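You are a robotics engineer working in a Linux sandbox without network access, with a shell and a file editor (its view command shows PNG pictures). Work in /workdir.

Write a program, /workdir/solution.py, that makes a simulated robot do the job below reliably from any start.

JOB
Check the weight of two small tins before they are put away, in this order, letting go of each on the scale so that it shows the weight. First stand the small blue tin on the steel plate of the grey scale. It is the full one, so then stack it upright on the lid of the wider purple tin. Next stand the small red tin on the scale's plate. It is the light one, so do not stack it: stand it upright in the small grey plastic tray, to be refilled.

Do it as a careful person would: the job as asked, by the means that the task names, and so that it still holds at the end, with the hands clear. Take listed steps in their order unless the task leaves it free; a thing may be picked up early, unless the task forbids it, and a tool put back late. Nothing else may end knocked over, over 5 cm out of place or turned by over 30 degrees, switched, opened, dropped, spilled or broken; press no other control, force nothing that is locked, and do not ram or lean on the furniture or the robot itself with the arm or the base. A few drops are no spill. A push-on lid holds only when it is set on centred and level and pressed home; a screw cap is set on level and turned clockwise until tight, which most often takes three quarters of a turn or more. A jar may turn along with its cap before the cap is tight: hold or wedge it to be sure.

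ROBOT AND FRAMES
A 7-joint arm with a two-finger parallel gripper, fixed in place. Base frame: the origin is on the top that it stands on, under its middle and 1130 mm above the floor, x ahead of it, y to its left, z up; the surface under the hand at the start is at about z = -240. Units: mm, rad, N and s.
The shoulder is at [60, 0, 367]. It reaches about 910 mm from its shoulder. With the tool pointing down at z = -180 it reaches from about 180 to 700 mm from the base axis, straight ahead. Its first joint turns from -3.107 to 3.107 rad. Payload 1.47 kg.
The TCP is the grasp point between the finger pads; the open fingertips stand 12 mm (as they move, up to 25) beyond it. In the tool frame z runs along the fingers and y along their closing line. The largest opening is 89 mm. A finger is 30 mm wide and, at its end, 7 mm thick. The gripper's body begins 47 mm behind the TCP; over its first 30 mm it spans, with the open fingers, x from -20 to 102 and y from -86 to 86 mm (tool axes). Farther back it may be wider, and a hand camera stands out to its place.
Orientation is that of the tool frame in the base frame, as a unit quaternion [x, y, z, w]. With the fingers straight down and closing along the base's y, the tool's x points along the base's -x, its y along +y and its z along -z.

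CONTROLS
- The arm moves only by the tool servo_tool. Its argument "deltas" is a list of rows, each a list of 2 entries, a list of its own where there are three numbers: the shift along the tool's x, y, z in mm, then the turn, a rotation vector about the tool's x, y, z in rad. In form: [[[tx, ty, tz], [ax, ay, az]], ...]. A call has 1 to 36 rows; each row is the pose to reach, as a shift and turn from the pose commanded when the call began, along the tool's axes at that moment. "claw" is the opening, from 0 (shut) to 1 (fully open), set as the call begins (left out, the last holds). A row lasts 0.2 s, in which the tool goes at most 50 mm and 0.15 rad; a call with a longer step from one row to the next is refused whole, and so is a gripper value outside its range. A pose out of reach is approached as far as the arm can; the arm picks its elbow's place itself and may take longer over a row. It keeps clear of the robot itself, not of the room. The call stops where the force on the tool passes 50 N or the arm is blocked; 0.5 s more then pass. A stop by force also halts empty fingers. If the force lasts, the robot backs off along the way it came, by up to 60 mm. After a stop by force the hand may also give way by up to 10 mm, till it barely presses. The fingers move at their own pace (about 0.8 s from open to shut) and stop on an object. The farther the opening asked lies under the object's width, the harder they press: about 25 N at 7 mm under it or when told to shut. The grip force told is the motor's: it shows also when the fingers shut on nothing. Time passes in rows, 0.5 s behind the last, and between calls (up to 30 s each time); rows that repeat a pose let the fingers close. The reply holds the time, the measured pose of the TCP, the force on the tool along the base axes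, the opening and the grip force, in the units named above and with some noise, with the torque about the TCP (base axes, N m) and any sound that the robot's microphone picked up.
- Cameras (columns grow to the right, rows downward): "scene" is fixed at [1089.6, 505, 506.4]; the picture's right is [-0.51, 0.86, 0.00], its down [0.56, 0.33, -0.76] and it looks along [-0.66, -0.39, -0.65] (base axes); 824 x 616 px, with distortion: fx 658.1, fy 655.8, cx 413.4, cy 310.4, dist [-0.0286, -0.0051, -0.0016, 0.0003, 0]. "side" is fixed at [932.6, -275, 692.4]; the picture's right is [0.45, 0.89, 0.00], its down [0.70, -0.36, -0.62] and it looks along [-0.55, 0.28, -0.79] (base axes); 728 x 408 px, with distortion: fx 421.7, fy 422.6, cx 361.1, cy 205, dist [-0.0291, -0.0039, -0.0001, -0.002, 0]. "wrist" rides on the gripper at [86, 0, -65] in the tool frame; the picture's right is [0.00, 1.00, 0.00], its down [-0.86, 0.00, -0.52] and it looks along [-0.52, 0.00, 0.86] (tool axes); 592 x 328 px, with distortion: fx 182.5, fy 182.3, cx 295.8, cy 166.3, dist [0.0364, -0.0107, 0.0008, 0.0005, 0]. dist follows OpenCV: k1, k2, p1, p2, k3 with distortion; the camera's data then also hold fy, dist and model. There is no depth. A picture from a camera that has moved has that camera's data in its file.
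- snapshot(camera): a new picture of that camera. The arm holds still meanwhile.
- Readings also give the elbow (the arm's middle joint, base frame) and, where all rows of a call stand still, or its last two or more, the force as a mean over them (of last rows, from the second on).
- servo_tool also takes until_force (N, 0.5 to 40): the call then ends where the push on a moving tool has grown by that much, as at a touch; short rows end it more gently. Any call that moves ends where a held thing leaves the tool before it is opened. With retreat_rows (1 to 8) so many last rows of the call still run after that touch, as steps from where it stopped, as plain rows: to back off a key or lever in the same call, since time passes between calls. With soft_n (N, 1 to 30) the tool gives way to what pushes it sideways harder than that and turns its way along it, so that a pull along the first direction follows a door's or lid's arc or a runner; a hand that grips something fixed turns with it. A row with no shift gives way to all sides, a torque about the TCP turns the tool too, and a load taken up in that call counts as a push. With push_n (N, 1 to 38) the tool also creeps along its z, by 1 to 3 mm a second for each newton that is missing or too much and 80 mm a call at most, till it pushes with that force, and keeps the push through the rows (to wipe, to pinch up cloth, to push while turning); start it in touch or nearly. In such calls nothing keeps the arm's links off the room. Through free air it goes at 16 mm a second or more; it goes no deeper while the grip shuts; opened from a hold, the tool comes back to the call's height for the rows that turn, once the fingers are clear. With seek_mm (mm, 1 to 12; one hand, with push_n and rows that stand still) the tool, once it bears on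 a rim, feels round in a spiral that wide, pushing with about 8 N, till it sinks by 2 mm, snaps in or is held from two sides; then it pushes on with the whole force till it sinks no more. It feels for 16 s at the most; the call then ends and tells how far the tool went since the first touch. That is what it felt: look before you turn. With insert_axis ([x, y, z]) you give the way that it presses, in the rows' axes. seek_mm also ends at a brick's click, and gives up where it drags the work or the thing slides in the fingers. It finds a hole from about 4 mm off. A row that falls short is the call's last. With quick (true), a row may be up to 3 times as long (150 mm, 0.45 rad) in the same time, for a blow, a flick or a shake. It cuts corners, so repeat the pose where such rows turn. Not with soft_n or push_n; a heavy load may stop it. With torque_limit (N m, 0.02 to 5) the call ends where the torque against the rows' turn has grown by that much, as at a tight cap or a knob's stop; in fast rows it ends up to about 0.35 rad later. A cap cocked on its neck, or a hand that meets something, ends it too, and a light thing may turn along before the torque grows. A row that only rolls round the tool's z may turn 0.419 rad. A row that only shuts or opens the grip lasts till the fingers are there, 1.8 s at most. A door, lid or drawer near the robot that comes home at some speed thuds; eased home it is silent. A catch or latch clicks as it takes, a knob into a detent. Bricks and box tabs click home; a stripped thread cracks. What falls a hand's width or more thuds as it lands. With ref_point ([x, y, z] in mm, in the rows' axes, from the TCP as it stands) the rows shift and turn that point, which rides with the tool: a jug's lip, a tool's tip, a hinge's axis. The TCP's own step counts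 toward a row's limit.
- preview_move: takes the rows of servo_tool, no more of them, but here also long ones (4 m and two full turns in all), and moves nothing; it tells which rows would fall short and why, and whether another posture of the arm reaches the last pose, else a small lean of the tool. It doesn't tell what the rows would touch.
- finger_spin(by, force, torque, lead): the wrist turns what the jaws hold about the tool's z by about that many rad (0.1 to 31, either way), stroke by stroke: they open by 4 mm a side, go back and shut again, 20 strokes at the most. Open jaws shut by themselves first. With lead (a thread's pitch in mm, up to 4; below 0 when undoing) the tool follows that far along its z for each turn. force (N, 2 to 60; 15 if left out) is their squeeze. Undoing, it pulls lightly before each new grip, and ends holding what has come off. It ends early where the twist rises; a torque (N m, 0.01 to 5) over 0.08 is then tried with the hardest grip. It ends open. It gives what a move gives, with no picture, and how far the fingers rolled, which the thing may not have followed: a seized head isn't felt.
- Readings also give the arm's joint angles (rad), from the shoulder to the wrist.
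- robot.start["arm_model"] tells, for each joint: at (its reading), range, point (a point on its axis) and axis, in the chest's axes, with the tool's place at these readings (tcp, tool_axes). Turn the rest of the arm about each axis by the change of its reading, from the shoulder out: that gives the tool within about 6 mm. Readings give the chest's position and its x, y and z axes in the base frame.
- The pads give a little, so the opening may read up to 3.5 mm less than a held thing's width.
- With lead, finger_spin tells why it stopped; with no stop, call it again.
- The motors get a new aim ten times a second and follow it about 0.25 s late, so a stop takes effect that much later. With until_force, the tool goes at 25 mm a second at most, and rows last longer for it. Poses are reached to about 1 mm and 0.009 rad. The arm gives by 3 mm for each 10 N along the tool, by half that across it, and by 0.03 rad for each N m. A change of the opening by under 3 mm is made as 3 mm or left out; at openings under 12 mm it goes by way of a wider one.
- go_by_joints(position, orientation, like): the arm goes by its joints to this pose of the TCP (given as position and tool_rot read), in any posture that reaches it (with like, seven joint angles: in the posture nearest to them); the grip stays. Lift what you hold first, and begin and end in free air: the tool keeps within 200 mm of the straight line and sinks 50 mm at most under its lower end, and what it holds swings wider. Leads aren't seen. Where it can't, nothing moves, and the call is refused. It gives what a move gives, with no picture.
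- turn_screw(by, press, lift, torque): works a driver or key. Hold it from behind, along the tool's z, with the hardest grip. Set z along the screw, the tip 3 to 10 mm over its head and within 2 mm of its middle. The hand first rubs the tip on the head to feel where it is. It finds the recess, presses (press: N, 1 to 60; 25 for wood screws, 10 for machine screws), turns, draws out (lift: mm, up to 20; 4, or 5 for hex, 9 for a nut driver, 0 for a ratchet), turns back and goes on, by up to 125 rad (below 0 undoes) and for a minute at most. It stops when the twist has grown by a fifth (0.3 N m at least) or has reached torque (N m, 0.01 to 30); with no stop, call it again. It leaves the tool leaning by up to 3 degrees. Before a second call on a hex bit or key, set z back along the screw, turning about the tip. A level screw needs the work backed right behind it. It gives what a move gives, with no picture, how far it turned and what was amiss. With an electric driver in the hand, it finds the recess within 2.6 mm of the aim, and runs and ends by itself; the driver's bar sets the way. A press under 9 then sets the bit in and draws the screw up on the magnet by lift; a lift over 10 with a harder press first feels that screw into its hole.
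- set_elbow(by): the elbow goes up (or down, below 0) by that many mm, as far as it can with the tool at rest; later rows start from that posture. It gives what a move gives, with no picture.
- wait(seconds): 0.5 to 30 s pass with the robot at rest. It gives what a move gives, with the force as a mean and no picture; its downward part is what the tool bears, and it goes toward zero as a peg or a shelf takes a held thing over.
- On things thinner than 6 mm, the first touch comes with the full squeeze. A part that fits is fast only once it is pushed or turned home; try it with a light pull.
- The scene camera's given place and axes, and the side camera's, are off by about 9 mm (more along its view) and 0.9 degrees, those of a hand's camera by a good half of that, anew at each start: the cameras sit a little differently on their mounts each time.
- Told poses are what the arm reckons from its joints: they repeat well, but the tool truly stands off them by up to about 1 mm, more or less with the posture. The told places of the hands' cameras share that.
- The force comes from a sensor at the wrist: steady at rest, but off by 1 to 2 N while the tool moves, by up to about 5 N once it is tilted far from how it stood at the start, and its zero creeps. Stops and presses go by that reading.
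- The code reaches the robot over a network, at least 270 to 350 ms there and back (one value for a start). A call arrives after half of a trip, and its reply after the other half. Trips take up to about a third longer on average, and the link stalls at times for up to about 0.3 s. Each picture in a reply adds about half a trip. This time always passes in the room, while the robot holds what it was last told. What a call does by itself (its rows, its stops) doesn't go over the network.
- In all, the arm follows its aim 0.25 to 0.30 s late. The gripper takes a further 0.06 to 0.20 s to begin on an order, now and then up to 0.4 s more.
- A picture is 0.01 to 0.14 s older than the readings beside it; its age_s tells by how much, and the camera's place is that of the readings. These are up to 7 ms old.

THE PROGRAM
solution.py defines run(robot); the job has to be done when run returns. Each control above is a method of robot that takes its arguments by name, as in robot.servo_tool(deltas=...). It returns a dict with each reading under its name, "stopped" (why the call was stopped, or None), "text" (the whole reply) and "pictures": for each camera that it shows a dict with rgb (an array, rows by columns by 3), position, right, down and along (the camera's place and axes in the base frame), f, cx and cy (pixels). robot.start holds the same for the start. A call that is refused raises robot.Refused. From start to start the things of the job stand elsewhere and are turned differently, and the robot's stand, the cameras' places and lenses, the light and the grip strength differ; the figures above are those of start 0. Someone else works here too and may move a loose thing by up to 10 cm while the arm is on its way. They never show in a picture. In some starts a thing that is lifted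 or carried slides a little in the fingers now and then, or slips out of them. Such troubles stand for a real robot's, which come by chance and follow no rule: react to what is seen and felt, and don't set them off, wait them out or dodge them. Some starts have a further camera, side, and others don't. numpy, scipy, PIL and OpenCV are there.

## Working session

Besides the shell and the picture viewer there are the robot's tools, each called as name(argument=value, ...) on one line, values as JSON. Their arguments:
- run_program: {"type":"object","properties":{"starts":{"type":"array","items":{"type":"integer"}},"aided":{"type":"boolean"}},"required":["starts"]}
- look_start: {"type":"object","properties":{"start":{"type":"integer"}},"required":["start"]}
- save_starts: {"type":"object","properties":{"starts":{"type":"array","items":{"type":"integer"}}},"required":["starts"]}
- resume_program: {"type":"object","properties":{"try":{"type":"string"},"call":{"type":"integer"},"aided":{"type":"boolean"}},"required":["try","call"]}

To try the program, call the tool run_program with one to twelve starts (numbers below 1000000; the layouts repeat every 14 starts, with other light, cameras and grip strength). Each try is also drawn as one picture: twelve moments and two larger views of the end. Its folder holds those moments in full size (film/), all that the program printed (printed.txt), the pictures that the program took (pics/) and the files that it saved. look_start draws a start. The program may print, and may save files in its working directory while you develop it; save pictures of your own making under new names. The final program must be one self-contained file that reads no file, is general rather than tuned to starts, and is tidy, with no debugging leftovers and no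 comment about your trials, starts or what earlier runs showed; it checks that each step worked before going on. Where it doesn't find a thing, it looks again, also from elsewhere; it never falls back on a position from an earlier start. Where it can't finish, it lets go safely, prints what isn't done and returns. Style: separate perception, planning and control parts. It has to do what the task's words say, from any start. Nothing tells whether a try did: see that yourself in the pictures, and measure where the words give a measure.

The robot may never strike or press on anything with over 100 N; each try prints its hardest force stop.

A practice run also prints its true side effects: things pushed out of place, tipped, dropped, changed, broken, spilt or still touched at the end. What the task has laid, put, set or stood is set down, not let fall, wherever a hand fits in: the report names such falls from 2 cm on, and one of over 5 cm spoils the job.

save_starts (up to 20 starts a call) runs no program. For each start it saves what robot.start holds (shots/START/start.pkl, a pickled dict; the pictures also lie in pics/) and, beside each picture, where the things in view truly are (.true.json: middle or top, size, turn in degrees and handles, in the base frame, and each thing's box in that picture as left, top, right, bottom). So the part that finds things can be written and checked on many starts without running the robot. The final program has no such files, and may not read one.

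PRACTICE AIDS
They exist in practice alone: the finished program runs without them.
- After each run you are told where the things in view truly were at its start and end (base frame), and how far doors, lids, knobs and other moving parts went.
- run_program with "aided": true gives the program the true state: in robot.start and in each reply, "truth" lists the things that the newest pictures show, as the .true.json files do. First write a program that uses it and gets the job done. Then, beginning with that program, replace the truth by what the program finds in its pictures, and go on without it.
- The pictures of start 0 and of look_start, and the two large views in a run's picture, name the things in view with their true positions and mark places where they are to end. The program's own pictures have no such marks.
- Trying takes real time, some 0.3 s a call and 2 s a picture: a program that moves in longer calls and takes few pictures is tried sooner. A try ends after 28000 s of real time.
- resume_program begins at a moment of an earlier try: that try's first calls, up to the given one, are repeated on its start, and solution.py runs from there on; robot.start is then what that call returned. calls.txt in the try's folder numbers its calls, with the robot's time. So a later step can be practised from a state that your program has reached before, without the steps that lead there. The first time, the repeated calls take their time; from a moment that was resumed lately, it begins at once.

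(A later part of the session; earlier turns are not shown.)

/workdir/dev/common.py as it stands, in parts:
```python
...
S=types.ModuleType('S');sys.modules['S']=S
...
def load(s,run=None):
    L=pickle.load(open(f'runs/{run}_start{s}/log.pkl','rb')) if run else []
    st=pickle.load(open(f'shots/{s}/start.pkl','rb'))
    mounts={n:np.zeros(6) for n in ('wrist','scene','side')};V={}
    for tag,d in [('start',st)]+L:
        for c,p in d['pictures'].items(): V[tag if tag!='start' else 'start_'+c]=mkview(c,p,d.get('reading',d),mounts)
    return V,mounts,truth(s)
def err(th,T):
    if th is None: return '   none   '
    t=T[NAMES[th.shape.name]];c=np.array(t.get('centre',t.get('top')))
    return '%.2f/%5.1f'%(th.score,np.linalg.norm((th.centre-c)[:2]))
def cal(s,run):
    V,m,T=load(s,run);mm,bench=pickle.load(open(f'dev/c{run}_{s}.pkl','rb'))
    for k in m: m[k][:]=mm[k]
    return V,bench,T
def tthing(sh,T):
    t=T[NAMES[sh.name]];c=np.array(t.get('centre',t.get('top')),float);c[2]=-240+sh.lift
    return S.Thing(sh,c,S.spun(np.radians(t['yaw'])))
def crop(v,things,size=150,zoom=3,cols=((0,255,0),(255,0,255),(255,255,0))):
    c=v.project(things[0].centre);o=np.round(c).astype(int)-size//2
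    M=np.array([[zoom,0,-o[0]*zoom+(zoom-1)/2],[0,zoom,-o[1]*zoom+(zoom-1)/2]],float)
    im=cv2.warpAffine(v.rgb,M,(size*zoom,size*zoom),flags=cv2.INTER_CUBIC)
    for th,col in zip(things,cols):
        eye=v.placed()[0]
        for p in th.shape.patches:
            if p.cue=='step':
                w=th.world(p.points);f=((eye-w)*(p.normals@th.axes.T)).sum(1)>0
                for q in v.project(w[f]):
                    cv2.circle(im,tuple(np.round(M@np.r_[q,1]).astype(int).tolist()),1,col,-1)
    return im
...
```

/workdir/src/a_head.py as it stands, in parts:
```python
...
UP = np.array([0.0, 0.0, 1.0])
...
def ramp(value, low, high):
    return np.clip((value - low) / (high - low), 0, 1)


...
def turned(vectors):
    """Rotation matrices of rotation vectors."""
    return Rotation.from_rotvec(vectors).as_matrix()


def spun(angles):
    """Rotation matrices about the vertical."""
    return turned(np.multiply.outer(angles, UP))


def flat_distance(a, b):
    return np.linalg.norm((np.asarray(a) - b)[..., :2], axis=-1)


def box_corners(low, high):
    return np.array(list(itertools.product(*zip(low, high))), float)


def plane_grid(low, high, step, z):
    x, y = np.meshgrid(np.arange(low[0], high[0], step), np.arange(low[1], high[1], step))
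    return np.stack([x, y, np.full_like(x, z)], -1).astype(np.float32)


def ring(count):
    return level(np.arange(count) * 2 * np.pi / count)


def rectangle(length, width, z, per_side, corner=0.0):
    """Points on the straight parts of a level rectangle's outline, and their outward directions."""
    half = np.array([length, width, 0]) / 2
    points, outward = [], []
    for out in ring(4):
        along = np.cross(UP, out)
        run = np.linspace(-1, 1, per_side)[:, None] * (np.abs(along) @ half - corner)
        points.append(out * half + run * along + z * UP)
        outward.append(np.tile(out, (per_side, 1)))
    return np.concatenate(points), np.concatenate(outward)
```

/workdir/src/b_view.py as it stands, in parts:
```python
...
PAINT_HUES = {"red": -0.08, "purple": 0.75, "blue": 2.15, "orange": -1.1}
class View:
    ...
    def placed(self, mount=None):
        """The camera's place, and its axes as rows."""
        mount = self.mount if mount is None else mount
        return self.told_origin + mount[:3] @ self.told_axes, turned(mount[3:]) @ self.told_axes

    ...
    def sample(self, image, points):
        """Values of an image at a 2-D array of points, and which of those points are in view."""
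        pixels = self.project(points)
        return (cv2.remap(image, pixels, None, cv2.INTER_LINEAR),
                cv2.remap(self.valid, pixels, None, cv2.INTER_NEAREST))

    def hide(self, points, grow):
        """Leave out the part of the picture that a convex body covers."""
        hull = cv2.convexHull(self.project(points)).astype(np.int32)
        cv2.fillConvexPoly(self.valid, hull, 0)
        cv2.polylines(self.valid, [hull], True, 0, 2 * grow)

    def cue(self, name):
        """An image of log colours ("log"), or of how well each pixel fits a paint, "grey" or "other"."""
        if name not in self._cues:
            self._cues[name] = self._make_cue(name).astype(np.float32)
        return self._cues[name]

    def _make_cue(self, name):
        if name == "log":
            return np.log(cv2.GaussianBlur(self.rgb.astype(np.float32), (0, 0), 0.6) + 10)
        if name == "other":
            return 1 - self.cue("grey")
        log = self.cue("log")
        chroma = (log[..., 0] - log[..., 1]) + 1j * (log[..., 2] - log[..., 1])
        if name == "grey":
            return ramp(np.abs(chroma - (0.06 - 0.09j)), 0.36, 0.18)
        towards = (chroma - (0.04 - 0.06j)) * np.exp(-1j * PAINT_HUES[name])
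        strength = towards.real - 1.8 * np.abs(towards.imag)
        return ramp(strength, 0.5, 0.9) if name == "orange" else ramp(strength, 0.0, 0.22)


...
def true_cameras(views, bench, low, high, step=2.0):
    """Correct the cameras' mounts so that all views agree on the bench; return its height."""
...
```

View /workdir/pics/close.png

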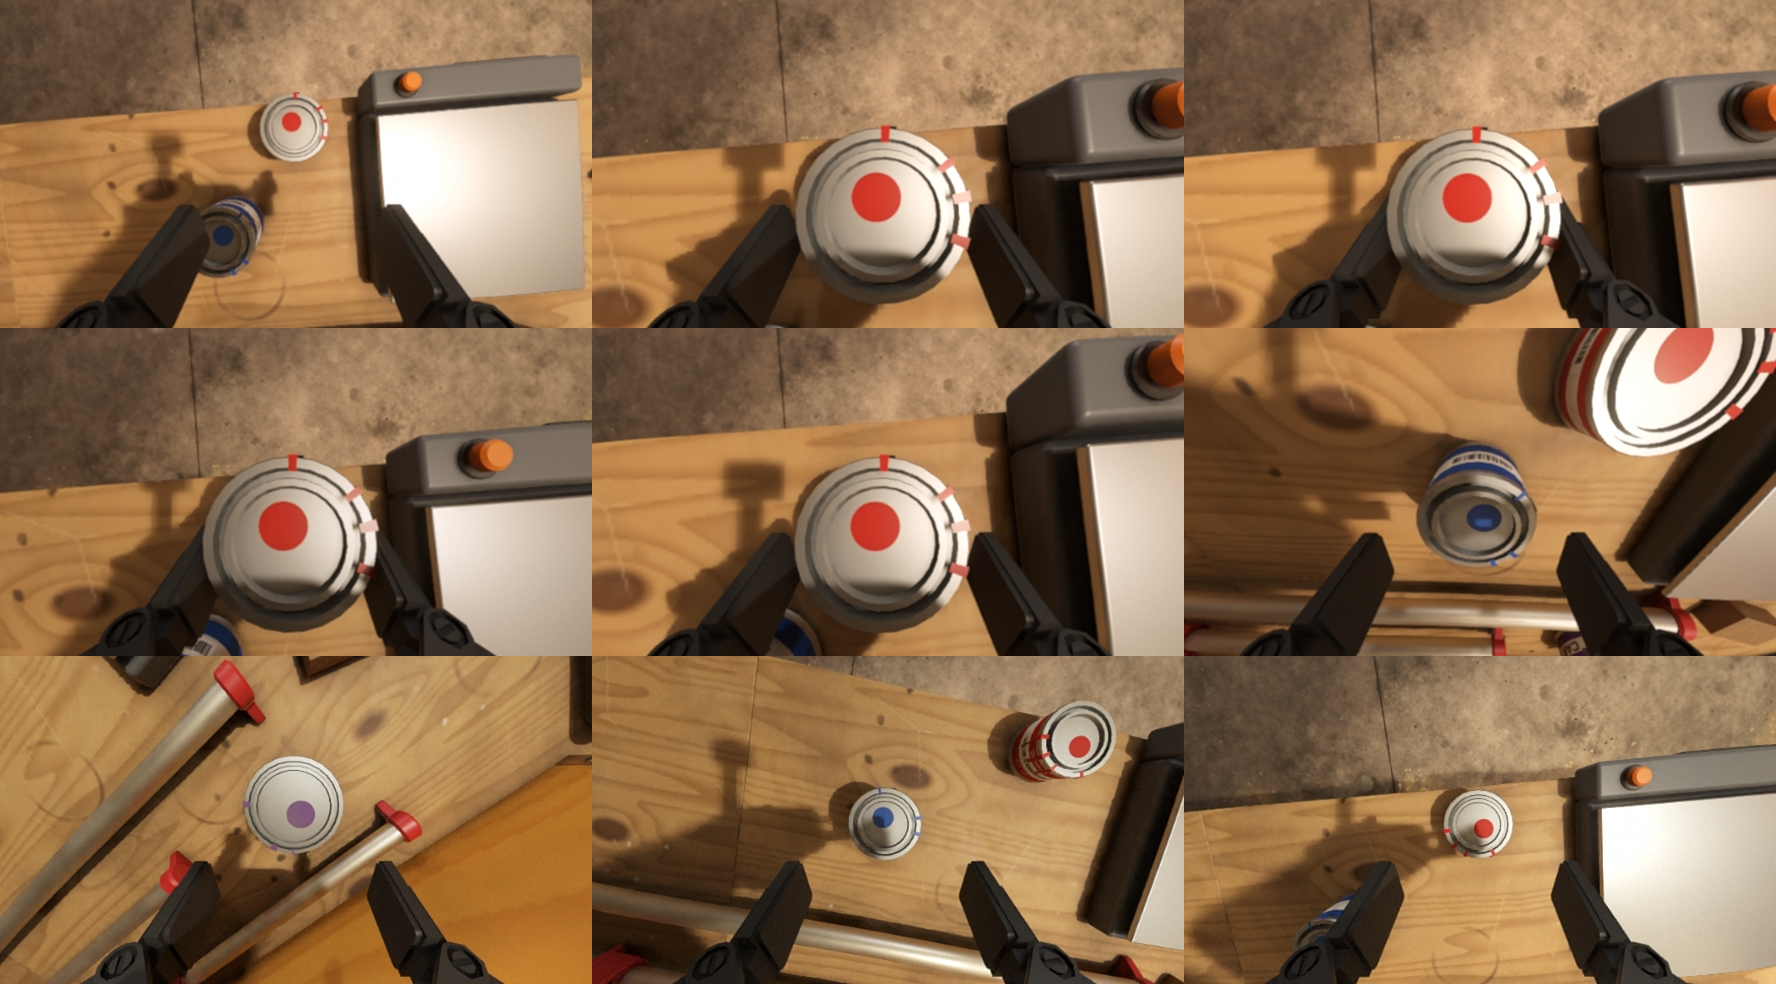

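```bash
cd /workdir && cat > src/c_things.py <<'EOF'
# ======================================================================================
# Perception: the things of the job
# ======================================================================================

@dataclass
class Patch:
    """Points on a shape that should show one cue, and the share of them that does on a true one.

    The cue is a colour, or an edge met when going `across`: any "step" in colour, a "fall"
    from pale to darker, or a dark "line".
    """
    cue: str
    weight: float
    points: np.ndarray
    normals: np.ndarray
    across: np.ndarray = None
    share: float = 1.0


def upward(cue, weight, points, across=None, share=1.0):
    return Patch(cue, weight, points, np.tile(UP, (len(points), 1)), across, share)


def block_gap(points, half_size, top):
    """Signed distance to a block that is centred on the z axis and reaches down without end."""
    beyond = np.concatenate([np.abs(points[..., :2]) - half_size, points[..., 2:] - top], -1)
    return np.linalg.norm(np.maximum(beyond, 0), axis=-1) + np.minimum(beyond.max(-1), 0)


class Tin:
    """A painted tin with a white label and a ringed steel lid. Its frame is at its middle, z to the lid."""

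    headings = (0.0,)

    def __init__(self, colour, radius, height):
        self.name, self.colour, self.radius, self.height = f"{colour} tin", colour, radius, height
        self.lift = self.seat = height / 2
        self.size = radius
        few, many, top = ring(16), ring(40), UP * height / 2

        def side(shares):
            points = np.concatenate([few * (radius - 1) + UP * (share - 0.5) * height for share in shares])
            return points, np.tile(few, (len(shares), 1))

        def lid(out, radii, sunk):
            return np.concatenate([out * r + top - UP * sunk for r in radii])

        self.patches = [
            Patch(colour, 1.0, *side((0.19, 0.74))),
            Patch("grey", 0.5, *side((0.36, 0.58))),
            Patch("fall", 0.6, *side((0.3, 0.645)), np.repeat([-UP, UP], len(few), 0)),
            upward(colour, 0.7, lid(ring(8), (0.14 * radius,), 2), share=0.45),
            upward("grey", 0.7, lid(few, (0.6 * radius, 0.9 * radius), 0)),
            upward("step", 1.0, lid(many, (radius,), 0.7), many),
            upward("line", 0.5, lid(many, (radius - 5, radius - 11.7), 1.0), np.tile(many, (2, 1)))]
        self.outline = np.concatenate([many * radius + top, many * radius - top])

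    def gap(self, local):
        """Signed distance from points in the shape's frame to its surface."""
        beyond = np.stack([flat_distance(local, 0) - self.radius - 1, np.abs(local[..., 2]) - self.height / 2], -1)
        return np.linalg.norm(np.maximum(beyond, 0), axis=-1) + np.minimum(beyond.max(-1), 0)

    def spots(self):
        """Where on the shape a tin may be set down, best first."""
        return self.seat * UP[None]

    def holds(self, local):
        """Whether a tin whose foot is at this point stands properly on the shape."""
        return flat_distance(local, 0) < 9 and abs(local[2] - self.seat) < 7


class Tray:
    """A grey open tray. Its frame is in the middle of its rim, x along its length."""

    name, colour = "tray", "grey"
    headings = np.radians(np.arange(0, 180, 12))
    lift, seat, size = 30.0, -26.0, 95.0
    outer, inner = np.array([152.0, 112.0]), np.array([134.0, 94.0])

    def __init__(self):
        inside = [rectangle(142, 102, 5, 14)[0], rectangle(110, 70, 3, 14)[0], rectangle(50, 30, 2, 8)[0]]
        inner, outward = rectangle(*self.inner, 12, 14)
        self.patches = [
            upward("grey", 1.0, np.concatenate(inside)),
            upward("other", 0.7, rectangle(174, 134, 6, 20)[0]),
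            upward("fall", 1.2, *rectangle(*self.outer, 12, 20)),
            upward("fall", 0.8, inner, -outward)]
        self.outline = box_corners((*-self.outer / 2, -self.lift), (*self.outer / 2, 0))

    def gap(self, local):
        hollow = np.minimum((self.inner / 2 - 3 - np.abs(local[..., :2])).min(-1), local[..., 2] - self.seat)
        return np.maximum(block_gap(local, self.outer / 2, 0), hollow)

    def spots(self):
        return np.array([[along, 0, self.seat] for along in (0, -8, 8, -15, 15)])

    def holds(self, local):
        return abs(local[0]) < 33 and abs(local[1]) < 13 and abs(local[2] - self.seat) < 8


class Scale:
    """A grey scale. Its frame is in the middle of its plate, with the console and button towards -y."""

    name, colour = "scale", "grey"
    headings = np.radians(np.arange(0, 360, 10))
    lift, seat, size, plate = 46.0, 0.0, 185.0, 205.0
    button = np.array([75.0, -130.0, 14.0])

    def __init__(self):
        console = np.array([[x, -128, 2] for x in (-95, -55, -15, 25, 100)])
        around = rectangle(264, 264, 6, 30)[0]
        self.patches = [
            upward("grey", 1.0, np.concatenate([rectangle(186, 186, 5, 10)[0], rectangle(90, 90, 2, 20)[0], console])),
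            upward("other", 0.7, around[around[:, 1] > -120]),
            upward("orange", 0.4, self.button + ring(4) * 4),
            upward("step", 1.5, *rectangle(self.plate, self.plate, 16, 6))]
        self.outline = box_corners((-110, -150, -self.lift), (110, 110, 0))

    def gap(self, local):
        return np.minimum(block_gap(local - [0, -20, 0], [110, 130], 1), block_gap(local - self.button, [18, 18], 6))

    def spots(self):
        return np.concatenate([np.zeros((1, 3)), ring(8) * 18, ring(8) * 34])

    def holds(self, local):
        return np.abs(local[:2]).max() < 58 and abs(local[2]) < 8


BLUE, RED, PURPLE = Tin("blue", 36.0, 60.0), Tin("red", 36.0, 50.0), Tin("purple", 49.5, 50.0)
TRAY, SCALE = Tray(), Scale()
SHAPES = (SCALE, TRAY, PURPLE, BLUE, RED)


@dataclass
class Thing:
    """A shape at a place, with its axes as columns and how well the pictures bear it out."""
    shape: object
    centre: np.ndarray
    axes: np.ndarray
    score: float = 0.0

    def local(self, points):
        return (points - self.centre) @ self.axes

    def world(self, points):
        return self.centre + points @ self.axes.T

    def gap(self, points):
        return self.shape.gap(self.local(points))

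    @property
    def tilt(self):
        return np.arccos(np.clip(self.axes[2, 2], -1, 1))


def patch_values(patch, points, across, view):
    """How well the picture shows a patch's cue at these points, and which of them it sees."""
    if patch.across is None:
        return view.sample(view.cue(patch.cue), points)
    image = view.cue("log" if patch.cue == "step" else "pale")
    (before, seen), (after, also_seen) = view.sample(image, points - across), view.sample(image, points + across)
    if patch.cue == "step":
        change = np.abs(after - before).max(-1)
    elif patch.cue == "fall":
        change = np.maximum(before - after, 0)
    else:
        change = np.maximum(before + after - 2 * view.sample(image, points)[0], 0)
    return change / (change + 0.2), seen & also_seen


def view_scores(shape, centres, axes, view, colours_only=False):
    """How well one view shows the shape at each of these poses, and how much of it, both from 0 to 1."""
    eye = np.einsum("pij,pi->pj", axes, view.placed()[0] - centres)
    distance = np.linalg.norm(eye, axis=1)[:, None]
    span = np.maximum(1.3, 1.2 * distance / view.matrix[0, 0])[..., None]
    turn = axes.transpose(0, 2, 1)
    log_sum = weights = in_view = facing_sum = 1e-6
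    for patch in shape.patches:
        if colours_only and patch.across is not None:
            continue
        across = None if patch.across is None else span * (patch.across @ turn)
        values, seen = patch_values(patch, centres[:, None] + patch.points @ turn, across, view)
        facing = ramp((eye @ patch.normals.T - (patch.points * patch.normals).sum(1)) / distance, 0.15, 0.5)
        count = (facing * seen).sum(1)
        mean = np.minimum((facing * seen * values).sum(1) / (count + 1e-6) / patch.share, 1)
        weight = patch.weight * ramp(count, 0, 4)
        log_sum += weight * np.log(0.03 + mean) + 0.3 * (patch.weight - weight) * np.log(0.5)
        weights += weight + 0.3 * (patch.weight - weight)
        in_view += count
        facing_sum += facing.sum(1)
    return np.exp(log_sum / weights), ramp(in_view / (facing_sum + 1), 0.1, 0.4)


def scores(shape, centres, axes, views, colours_only=False):
    """The views' joint score; a view in which the thing is hidden takes little away."""
    each = np.array([np.multiply(*view_scores(shape, centres, axes, view, colours_only)) for view in views])
    weights = 0.5 ** np.arange(len(views))
    return weights @ np.sort(each, 0)[::-1] / weights.sum()


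def refine(thing, views, spread, rounds=9, count=70):
    """Climb to the best pose nearby. `spread` is the first reach of the shifts and turns tried."""
    random = np.random.default_rng(0)
    centre, axes, spread = thing.centre, thing.axes, np.asarray(spread, float)
    for k in range(rounds):
        steps = random.normal(size=(count, 6)) * spread * 0.04 ** (k / (rounds - 1))
        steps[0] = 0
        centres, turns = centre + steps[:, :3], turned(steps[:, 3:]) @ axes
        values = scores(thing.shape, centres, turns, views)
        centre, axes = centres[values.argmax()], turns[values.argmax()]
    return Thing(thing.shape, centre, axes, float(values.max()))


def search(shape, views, centres, turns, spread, keep=5):
    """The best pose of a shape, starting from every pairing of these places and turns."""
    if shape.colour in PAINT_HUES:
        nearby = [view.sample(cv2.dilate(view.cue(shape.colour), np.ones((25, 25))), centres[None]) for view in views]
    else:
        nearby = [view.sample(view.cue("grey"), centres[None]) for view in views]
    shown = np.array([value[0] * seen[0] for value, seen in nearby])
    centres = centres[(shown.max(0) > 0.5) | (len(centres) < 200)]
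    if not len(centres):
        return None
    values = np.array([scores(shape, centres, np.broadcast_to(turn, (len(centres), 3, 3)), views, True) for turn in turns])
    found = []
    for _ in range(keep):
        which, where = np.unravel_index(values.argmax(), values.shape)
        found.append(refine(Thing(shape, centres[where], turns[which]), views, spread, rounds=6, count=50))
        alike = np.einsum("tij,ij->t", turns, turns[which]) > 2.0
        values[np.ix_(alike, np.linalg.norm(centres - centres[where], axis=1) < 22)] = -1
    return refine(max(found, key=lambda thing: thing.score), views, np.asarray(spread) / 2)


def find_standing(shape, views, low, high, support):
    """The best pose of a shape that stands upright at a support's height, within a region."""
    is_tin = isinstance(shape, Tin)
    step = 6.0 if is_tin else 12.0
    centres = plane_grid(low, high, step, support + shape.lift).reshape(-1, 3).astype(float)
    return search(shape, views, centres, spun(np.array(shape.headings)), [step / 2, step / 2, 0, 0, 0, 0 if is_tin else 0.07])


EOF
python3 - <<'EOF'
import re
p='/workdir/src/a_head.py';s=open(p).read()
s=s.replace("def rectangle(length, width, z, per_side, corner=0.0):","def rectangle(length, width, per_side, corner):").replace("points.append(out * half + run * along + z * UP)","points.append(out * half + run * along)")
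open(p,'w').write(s)
p='/workdir/src/b_view.py';s=open(p).read()
s=s.replace('''"""An image of log colours ("log"), or of how well each pixel fits a paint, "grey" or "other"."""''','''"""An image of log colours ("log"), their least ("pale"), or the fit to a paint, "grey" or "other"."""''')
s=s.replace('''        log = self.cue("log")
        chroma''','''        log = self.cue("log")
        if name == "pale":
            return log.min(-1)
        chroma''')
open(p,'w').write(s)
EOF
sed -i "s/if p.cue=='step':/if p.cue in('step','fall'):/" dev/common.py
cat > dev/u5.py <<'EOF'
from common import *
# true score / error, and best false score with the true neighbourhood hidden
low,high=np.array([100.,-620,0]),np.array([950.,700,0])
for s in map(int,sys.argv[2:]):
    V,bench,T=cal(s,sys.argv[1]);views=[v for k,v in V.items() if k.startswith(('v','start'))]
    o=[]
    for sh in S.SHAPES:
        th=S.find_standing(sh,views,low,high,bench)
        keep=[v.valid.copy() for v in views]
        t=tthing(sh,T)
        for v in views: v.hide(t.world(sh.outline),1)
        f=S.find_standing(sh,views,low,high,bench)
        for v,k in zip(views,keep): v.valid=k
        o.append(err(th,T)+' f'+err(f,T))
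    print(s,' | '.join(o))
EOF
python3 dev/u5.py 005 0 7 11 & python3 dev/u5.py 005 6 9 8; wait
```

```text
0 0.90/  0.0 f0.54/269.2 | 0.80/  2.0 f0.54/416.7 | 0.69/  0.6 f0.35/571.8 | 0.68/  1.0 f0.43/889.4 | 0.76/  1.2 f0.49/354.9
7 0.90/  0.7 f0.60/562.8 | 0.83/  0.8 f0.56/427.5 | 0.72/  0.7 f0.26/549.1 | 0.62/  0.4 f0.45/850.4 | 0.77/  1.0 f0.52/409.4
11 0.91/  3.1 f0.66/398.3 | 0.85/  1.9 f0.50/163.9 | 0.58/  1.7 f0.26/ 50.0 | 0.74/  2.9 f0.38/964.2 | 0.76/  3.1 f0.46/312.2
6 0.89/  1.5 f0.56/272.1 | 0.85/  1.0 f0.55/438.1 | 0.66/  0.8 f0.31/473.5 | 0.73/  1.2 f0.45/672.6 | 0.77/  1.1 f0.52/392.5
9 0.90/  1.3 f0.54/268.8 | 0.84/  1.2 f0.56/370.4 | 0.71/  1.6 f0.32/463.4 | 0.79/  0.8 f0.45/700.1 | 0.79/  0.3 f0.50/415.4
8 0.89/  2.7 f0.61/482.7 | 0.84/  1.2 f0.53/342.7 | 0.73/  0.5 f0.29/446.0 | 0.80/  2.2 f0.41/404.6 | 0.78/  1.0 f0.48/494.8
```

```bash
cd /workdir && cat > dev/u6.py <<'EOF'
from common import *
low,high=np.array([100.,-620,0]),np.array([950.,700,0])
for s in map(int,sys.argv[1:]):
    V,m,T=load(s,'004')
    bench=S.true_cameras([v for k,v in V.items() if k.startswith(('v','start'))],-240.,low,high)
    pickle.dump((m,bench),open(f'dev/c004_{s}.pkl','wb'))
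    print(s,'bench %.1f'%bench)
    for k in [k for k in V if k.startswith('tin')]+['start_scene','start_side']:
        if k not in V: continue
        o=[];v=V[k]
        for sh in S.SHAPES:
            t=tthing(sh,T)
            vis=S.view_scores(sh,t.centre[None],t.axes[None],v)
            if vis[1][0]<.5: o.append(' '*22);continue
            th=S.find_standing(sh,[v],t.centre-130,t.centre+130,bench)
            keep=v.valid.copy();v.hide(t.world(sh.outline),1)
            f=S.find_standing(sh,[v],t.centre-130,t.centre+130,bench);v.valid=keep
            o.append(err(th,T)+' f'+err(f,T))
        print('  %-12s'%k[-12:],' | '.join(o))
EOF
python3 dev/u6.py 0 7 11 > /tmp/a & python3 dev/u6.py 4 8 2 >/tmp/b; wait; cat /tmp/a /tmp/b
```

```text
0 bench -240.9
  n of car wax                        |                        | 0.75/  0.2 f0.18/ 70.1 |                        |                       
  metal polish                        |                        |                        | 0.74/  0.4 f0.17/ 45.8 | 0.73/  0.8 f0.24/147.9
  lve compound 0.89/  5.5 f   none    |                        |                        | 0.80/  1.1 f0.12/ 72.5 | 0.73/  0.4 f0.27/161.6
  start_scene  0.87/  2.2 f   none    | 0.70/  2.0 f0.42/148.5 | 0.76/  0.4 f0.17/ 79.4 | 0.75/  1.4 f0.12/ 58.6 | 0.74/  1.3 f0.24/159.3
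  start_side   0.85/  1.1 f0.48/175.9 | 0.69/  1.4 f0.36/132.9 | 0.63/  1.2 f0.11/ 76.1 | 0.74/  1.6 f0.15/ 84.5 | 0.72/  1.8 f0.28/173.2
7 bench -240.5
  n of car wax                        |                        | 0.76/  1.0 f0.19/ 62.5 |                        |                       
  metal polish                        |                        |                        | 0.75/  0.8 f0.20/ 32.5 | 0.74/  1.4 f0.26/113.7
  lve compound 0.58/ 44.5 f0.43/162.5 |                        |                        |                        | 0.74/  0.3 f0.12/ 59.1
  start_scene  0.87/  2.7 f   none    | 0.72/  2.7 f0.38/131.8 | 0.79/  1.1 f0.18/ 77.8 | 0.73/  1.1 f0.10/ 64.5 | 0.77/  0.6 f0.25/163.4
  start_side   0.54/ 56.5 f   none    | 0.71/  2.2 f0.40/138.8 | 0.48/  2.8 f0.20/ 82.4 | 0.60/  1.5 f0.11/ 56.1 | 0.77/  0.4 f0.24/135.9
11 bench -238.9
  n of car wax                        | 0.85/  2.7 f0.38/149.9 | 0.73/  1.9 f0.17/ 68.5 |                        |                       
  metal polish 0.66/ 90.2 f0.34/176.3 |                        |                        | 0.70/  2.6 f0.15/ 32.4 | 0.67/  2.8 f0.31/130.3
  lve compound 0.87/  6.1 f0.36/168.7 |                        |                        | 0.33/ 27.4 f0.08/ 54.8 | 0.71/  2.2 f0.14/ 56.5
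  start_scene  0.89/  2.5 f0.34/159.9 | 0.81/  1.4 f0.28/118.0 | 0.75/  1.7 f0.11/ 69.3 | 0.77/  3.3 f0.10/ 72.0 | 0.73/  2.6 f0.17/175.4
  start_side   0.68/ 44.0 f0.43/139.8 | 0.83/  1.8 f0.47/140.4 | 0.46/  3.2 f0.22/ 69.5 | 0.41/  1.4 f0.16/ 32.1 | 0.68/  1.7 f0.15/174.9
4 bench -240.4
  n of car wax                        |                        | 0.78/  1.2 f0.19/ 63.7 |                        |                       
  metal polish 0.61/131.1 f   none    |                        |                        | 0.76/  1.0 f0.15/ 64.9 | 0.74/  1.0 f0.25/ 70.3
  lve compound 0.75/  7.5 f0.41/163.0 |                        |                        |                        | 0.76/  2.1 f0.22/ 60.4
  start_scene  0.88/  2.2 f   none    | 0.78/  2.3 f0.26/122.9 | 0.76/  2.3 f0.12/ 91.4 | 0.77/  2.6 f0.13/ 78.3 | 0.75/  3.6 f0.16/134.4
  start_side   0.60/ 58.6 f0.42/182.0 | 0.80/  2.9 f   none    | 0.68/  1.4 f0.23/ 75.8 | 0.76/  1.2 f0.12/ 46.5 | 0.76/  2.3 f0.20/ 62.8
8 bench -241.0
  n of car wax                        |                        | 0.77/  0.3 f0.22/ 64.8 |                        |                       
  metal polish 0.62/ 47.9 f0.30/157.3 |                        |                        | 0.75/  1.1 f0.20/ 58.3 | 0.71/  1.0 f0.35/ 39.4
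  lve compound                        |                        |                        | 0.58/  0.3 f0.19/ 49.2 | 0.74/  0.4 f0.38/ 54.7
  start_scene  0.72/  7.2 f0.45/183.2 | 0.83/  1.4 f0.31/160.4 | 0.75/  0.7 f0.18/ 82.5 | 0.39/ 14.1 f0.18/ 54.9 | 0.79/  0.8 f0.31/104.9
  start_side   0.79/  5.3 f0.41/177.2 | 0.65/  0.5 f0.43/104.9 | 0.60/  1.8 f0.09/ 75.1 | 0.65/  3.8 f0.14/ 77.0 | 0.60/  2.9 f0.22/ 94.7
2 bench -240.8
  n of car wax                        |                        | 0.77/  0.7 f0.27/ 55.7 |                        |                       
  metal polish 0.86/  0.8 f0.51/124.2 |                        |                        | 0.76/  1.0 f0.15/ 58.7 | 0.38/ 33.2 f0.26/117.3
  lve compound 0.65/113.6 f0.45/194.2 |                        |                        | 0.44/ 14.8 f0.21/ 53.3 | 0.74/  0.5 f0.26/ 99.9
  start_scene  0.67/ 59.2 f0.34/172.9 | 0.79/  1.7 f0.40/147.2 | 0.79/  0.2 f0.21/ 69.1 | 0.82/  1.3 f0.10/ 50.9 | 0.78/  0.9 f0.19/116.9
  start_side   0.84/  2.6 f0.39/169.0 | 0.77/  1.3 f0.47/ 88.3 | 0.60/  1.5 f0.11/ 81.2 | 0.73/  2.8 f0.16/ 78.5 | 0.70/  2.9 f0.23/128.0
```

```bash
cd /workdir && cat > dev/u7.py <<'EOF'
from common import *
for run,ss in (('005',(11,8,6)),('004',(11,4))):
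  for s in ss:
    V,bench,T=cal(s,run);views=[v for k,v in V.items() if k.startswith(('v','tin'))]
    o=[]
    for sh in S.SHAPES:
        t=tthing(sh,T);t0=t.centre.copy();t.centre[2]+=bench+240
        th=S.refine(t,views,[2,2,0,0,0,.01*(sh in S.SHAPES[:2])]);th3=S.refine(th,views,[1,1,2,0,0,0])
        a=np.arctan2(t0[1],t0[0]-60);R=S.spun(a)
        o.append(str(((th.centre-t0)@R)[:2].round(1))+' z%.1f'%(th3.centre-t0)[2])
    print(run,s,'%.1f'%bench,V['v0'].mount*[1,1,1,1e3,1e3,1e3],' | '.join(o))
EOF
python3 dev/u7.py
```

```text
005 11 -241.2 [ 6.8  -2.13 -4.    7.28  1.68  4.09] [-3. -0.] z-2.2 | [-1.8  0.4] z-0.3 | [-1.  -0.2] z-1.2 | [-0.1  1.9] z-1.1 | [-2.6  1.5] z-1.0
005 8 -241.4 [  3.7    2.79 -11.08  -9.98  -2.96  -2.08] [ 1.7 -2.3] z0.4 | [0.7 1.3] z-2.0 | [0.3 0.6] z-1.7 | [-0.   1.9] z-1.2 | [0.2 1.5] z-1.6
005 6 -239.6 [-0.69  0.26 -5.05 -0.83  1.49  2.68] [ 0.1 -1.6] z-0.3 | [0.1 1.1] z0.1 | [0.5 0.4] z0.6 | [-1.1  0.6] z-2.4 | [-1.   0.7] z-0.2
004 11 -238.9 [ 6.81 -1.19 -5.92  7.18  2.09  4.78] [-3.1  1.5] z-1.5 | [-2.3  0.3] z0.9 | [-1.8 -0.7] z1.0 | [-2.5  3.8] z-0.7 | [-2.8  2.5] z-1.7
004 4 -240.4 [-1.25  0.26  3.62  3.24  3.33  1.13] [-1.3  0.6] z-1.7 | [-0.4  2.9] z0.3 | [-0.1  1.3] z-0.1 | [0.1 1.2] z-0.3 | [1.  4.4] z1.4
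```

```bash
cd /workdir && cut -c1-260 runs/005_start8/printed.txt | sed -e 's/real [0-9.]* //' -e 's/F \[[^]]*\] T \[[^]]*\] op [0-9.]* [0-9.]* //' | head -16; python3 - <<'EOF'
import sys;sys.path.insert(0,'dev')
from common import *
V,b,T=cal(8,'005')
for k,v in V.items(): print(k,v.camera,v.told_origin,v.told_axes[2])
EOF
```

```text
servo_tool  t 2.6 p [640.3, -18.7, 120.1] q [-0.429, 0.703, 0.457, 1.754, -0.422, 0.778, -0.248] stop None []
set_elbow  t 4.0 p [640.4, -18.8, 120.2] q [-0.34, 0.677, 0.351, 1.759, -0.323, 0.757, -0.316] stop None []
servo_tool  goal [764.93 -59.69 120.  ] t 6.1 p [766.1, -59.7, 120.4] q [-0.222, 0.894, 0.173, 1.443, -0.243, 0.515, 0.148] stop None []
servo_tool  goal [ 718.44 -109.28  120.  ] t 8.1 p [717.3, -109.0, 119.2] q [-0.305, 0.763, 0.15, 1.689, -0.234, 0.386, 0.154] stop None []
servo_tool  goal [655.32 -50.41 120.  ] t 10.2 p [654.9, -51.2, 119.7] q [-0.244, 0.588, 0.143, 2.009, -0.269, 0.244, 0.201] stop None []
servo_tool  goal [727.37  10.37 120.  ] t 12.1 p [728.0, 11.4, 120.2] q [-0.145, 0.771, 0.178, 1.67, -0.267, 0.41, 0.176] stop None []
servo_tool  goal [649.2   30.69 120.  ] t 14.9 p [649.1, 30.5, 120.0] q [-0.112, 0.567, 0.134, 2.068, -0.312, 0.166, 0.243] stop None []
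servo_tool  goal [541.32  91.84 120.  ] t 18.2 p [540.7, 90.9, 119.6] q [-0.211, 0.377, 0.333, 2.363, -0.508, 0.199, -0.232] stop None []
servo_tool  goal [619.11 188.42 120.  ] t 21.1 p [619.0, 188.0, 119.4] q [0.002, 0.593, 0.284, 2.039, -0.578, 0.222, -0.175] stop None []
servo_tool  goal [498.73 218.21 120.  ] t 25.4 p [499.1, 218.2, 119.9] q [0.314, 0.353, 0.119, 2.382, -0.216, 0.164, 0.771] stop None []
servo_tool  goal [547.6  332.19 120.  ] t 28.4 p [548.1, 331.7, 120.2] q [0.457, 0.565, 0.119, 2.066, -0.244, 0.173, 0.799] stop None []
servo_tool  goal [423.64 328.43 120.  ] t 32.4 p [423.8, 328.2, 119.5] q [0.353, 0.377, 0.318, 2.363, -0.506, 0.195, 0.382] stop None []
servo_tool  goal [439.97 451.36 120.  ] t 34.8 p [439.7, 452.4, 119.7] q [0.557, 0.592, 0.276, 2.04, -0.571, 0.211, 0.426] stop None []
set_elbow  t 37.1 p [439.4, 452.4, 119.9] q [0.815, 0.562, 0.047, 2.072, -0.103, 0.161, 0.077] stop None []
                                                                                                                                                                                                                                                                    
start_scene scene [399.6 813.4 524.9] [ 0.02 -0.66 -0.75]
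start_wrist wrist [554.2 -17.7 183.8] [ 0.52 -0.   -0.86]
start_side side [ 526.6 -625.3  432.6] [-0.06  0.81 -0.58]
v0 wrist [827.2 -65.2 206.5] [-0.23  0.02 -0.97]
v1 wrist [ 778.3 -118.7  206.3] [-0.22  0.04 -0.97]
v2 wrist [717.1 -55.7 206.6] [-0.23  0.02 -0.97]
v3 wrist [790.3  12.8 207.2] [-0.23 -0.   -0.97]
v4 wrist [707.8  33.3 209.8] [-0.19 -0.01 -0.98]
v5 wrist [583.4 150.1 198.5] [-0.14 -0.33 -0.93]
v6 wrist [646.  249.3 203. ] [-0.01 -0.32 -0.95]
v7 wrist [568.2 198.7 199.2] [-0.31  0.17 -0.94]
v8 wrist [612.7 315.4 203.9] [-0.26  0.19 -0.95]
v9 wrist [473.9 374.5 202.3] [-0.21 -0.2  -0.96]
v10 wrist [478.1 497.3 208.9] [-0.13 -0.15 -0.98]
```

```bash
cd /workdir && grep -v "^ *$" runs/003_start3/printed.txt | grep -v -E "^(20|30|35|40) " | cut -c1-420 | sed -e 's/real [0-9.]* //' -e 's/ q \[[^]]*\]//' | sed -n '14,60p' | grep -v -E "^(position|tool_rot|elbow|chest|joint|ft_|time)"
```

```text
servo_tool  goal [483.86 365.99 -20.  ] t 4.4 p [483.6, 365.3, -20.8] F [0.2, -0.3, 0.2] T [0.02, 0.02, 0.0] op 88.9 0.1 stop None []
snapshot high t None p None F None T None op None None q None stop None ['wrist']
servo_tool  goal [544.41 418.27 -80.  ] t 16.9 p [544.5, 419.3, -79.5] F [0.5, -0.4, 0.3] T [0.06, 0.05, 0.01] op 88.9 0.0 stop None []
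snapshot red1 t None p None F None T None op None None q None stop None ['wrist']
servo_tool  goal [ 574.68  444.41 -140.  ] t 18.9 p [575.2, 444.2, -139.6] F [0.7, -0.7, 0.3] T [0.1, 0.07, 0.02] op 88.9 0.0 stop None []
snapshot red2 t None p None F None T None op None None q None stop None ['wrist']
servo_tool  goal [ 589.82  457.48 -200.  ] t 22.9 p [589.0, 458.0, -199.6] F [0.5, -0.5, 0.2] T [0.07, 0.03, -0.01] op 88.9 0.1 stop None []
snapshot red3 t None p None F None T None op None None q None stop None ['wrist']
snapshot red3s t None p None F None T None op None None q None stop None ['scene']
contact_force: [0.5, -0.5, 0.2]
opening: 88.9
grasp_force: 0.1
servo_tool  t 25.7 p [589.7, 457.6, -199.6] F [1.3, -0.8, 0.9] T [0.12, 0.07, -0.03] op 72.9 27.8 stop None []
contact_force: [1.3, -0.8, 0.9]
mean force: [0.62, -0.77, 0.75]
opening: 72.9
grasp_force: 27.8
snapshot red4 t None p None F None T None op None None q None stop None ['wrist']
snapshot red4s t None p None F None T None op None None q None stop None ['scene']
wait  t 28.7 p [589.6, 457.6, -199.7] F [0.1, -1.6, 2.6] T [0.06, -0.01, -0.03] op 72.9 28.4 stop None []
servo_tool  goal [ 589.6  457.6 -159.7] t 30.6 p [589.0, 456.5, -160.6] F [0.6, -0.4, -1.4] T [0.03, 0.08, -0.01] op 72.9 28.0 stop None []
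wait  t 32.5 p [589.0, 456.7, -160.6] F [0.5, -0.5, -1.4] T [0.04, 0.07, -0.01] op 72.9 28.1 stop None []
snapshot red5 t None p None F None T None op None None q None stop None ['wrist']
snapshot red5s t None p None F None T None op None None q None stop None ['scene']
servo_tool  goal [ 566.29  437.09 -160.6 ] t 35.2 p [567.0, 438.0, -160.0] F [0.7, -0.7, -1.0] T [0.06, 0.1, 0.02] op 72.9 28.2 stop None []
servo_tool  goal [ 567.  438. -210.] t 38.7 p [567.1, 437.8, -199.6] F [0.5, -0.5, -1.5] T [0.05, 0.06, -0.01] op 72.9 28.1 stop stopped in row 13: the force on the tool changed by as much as was asked; the commanded pose now lies on the row's line, as far along as the tool got []
```

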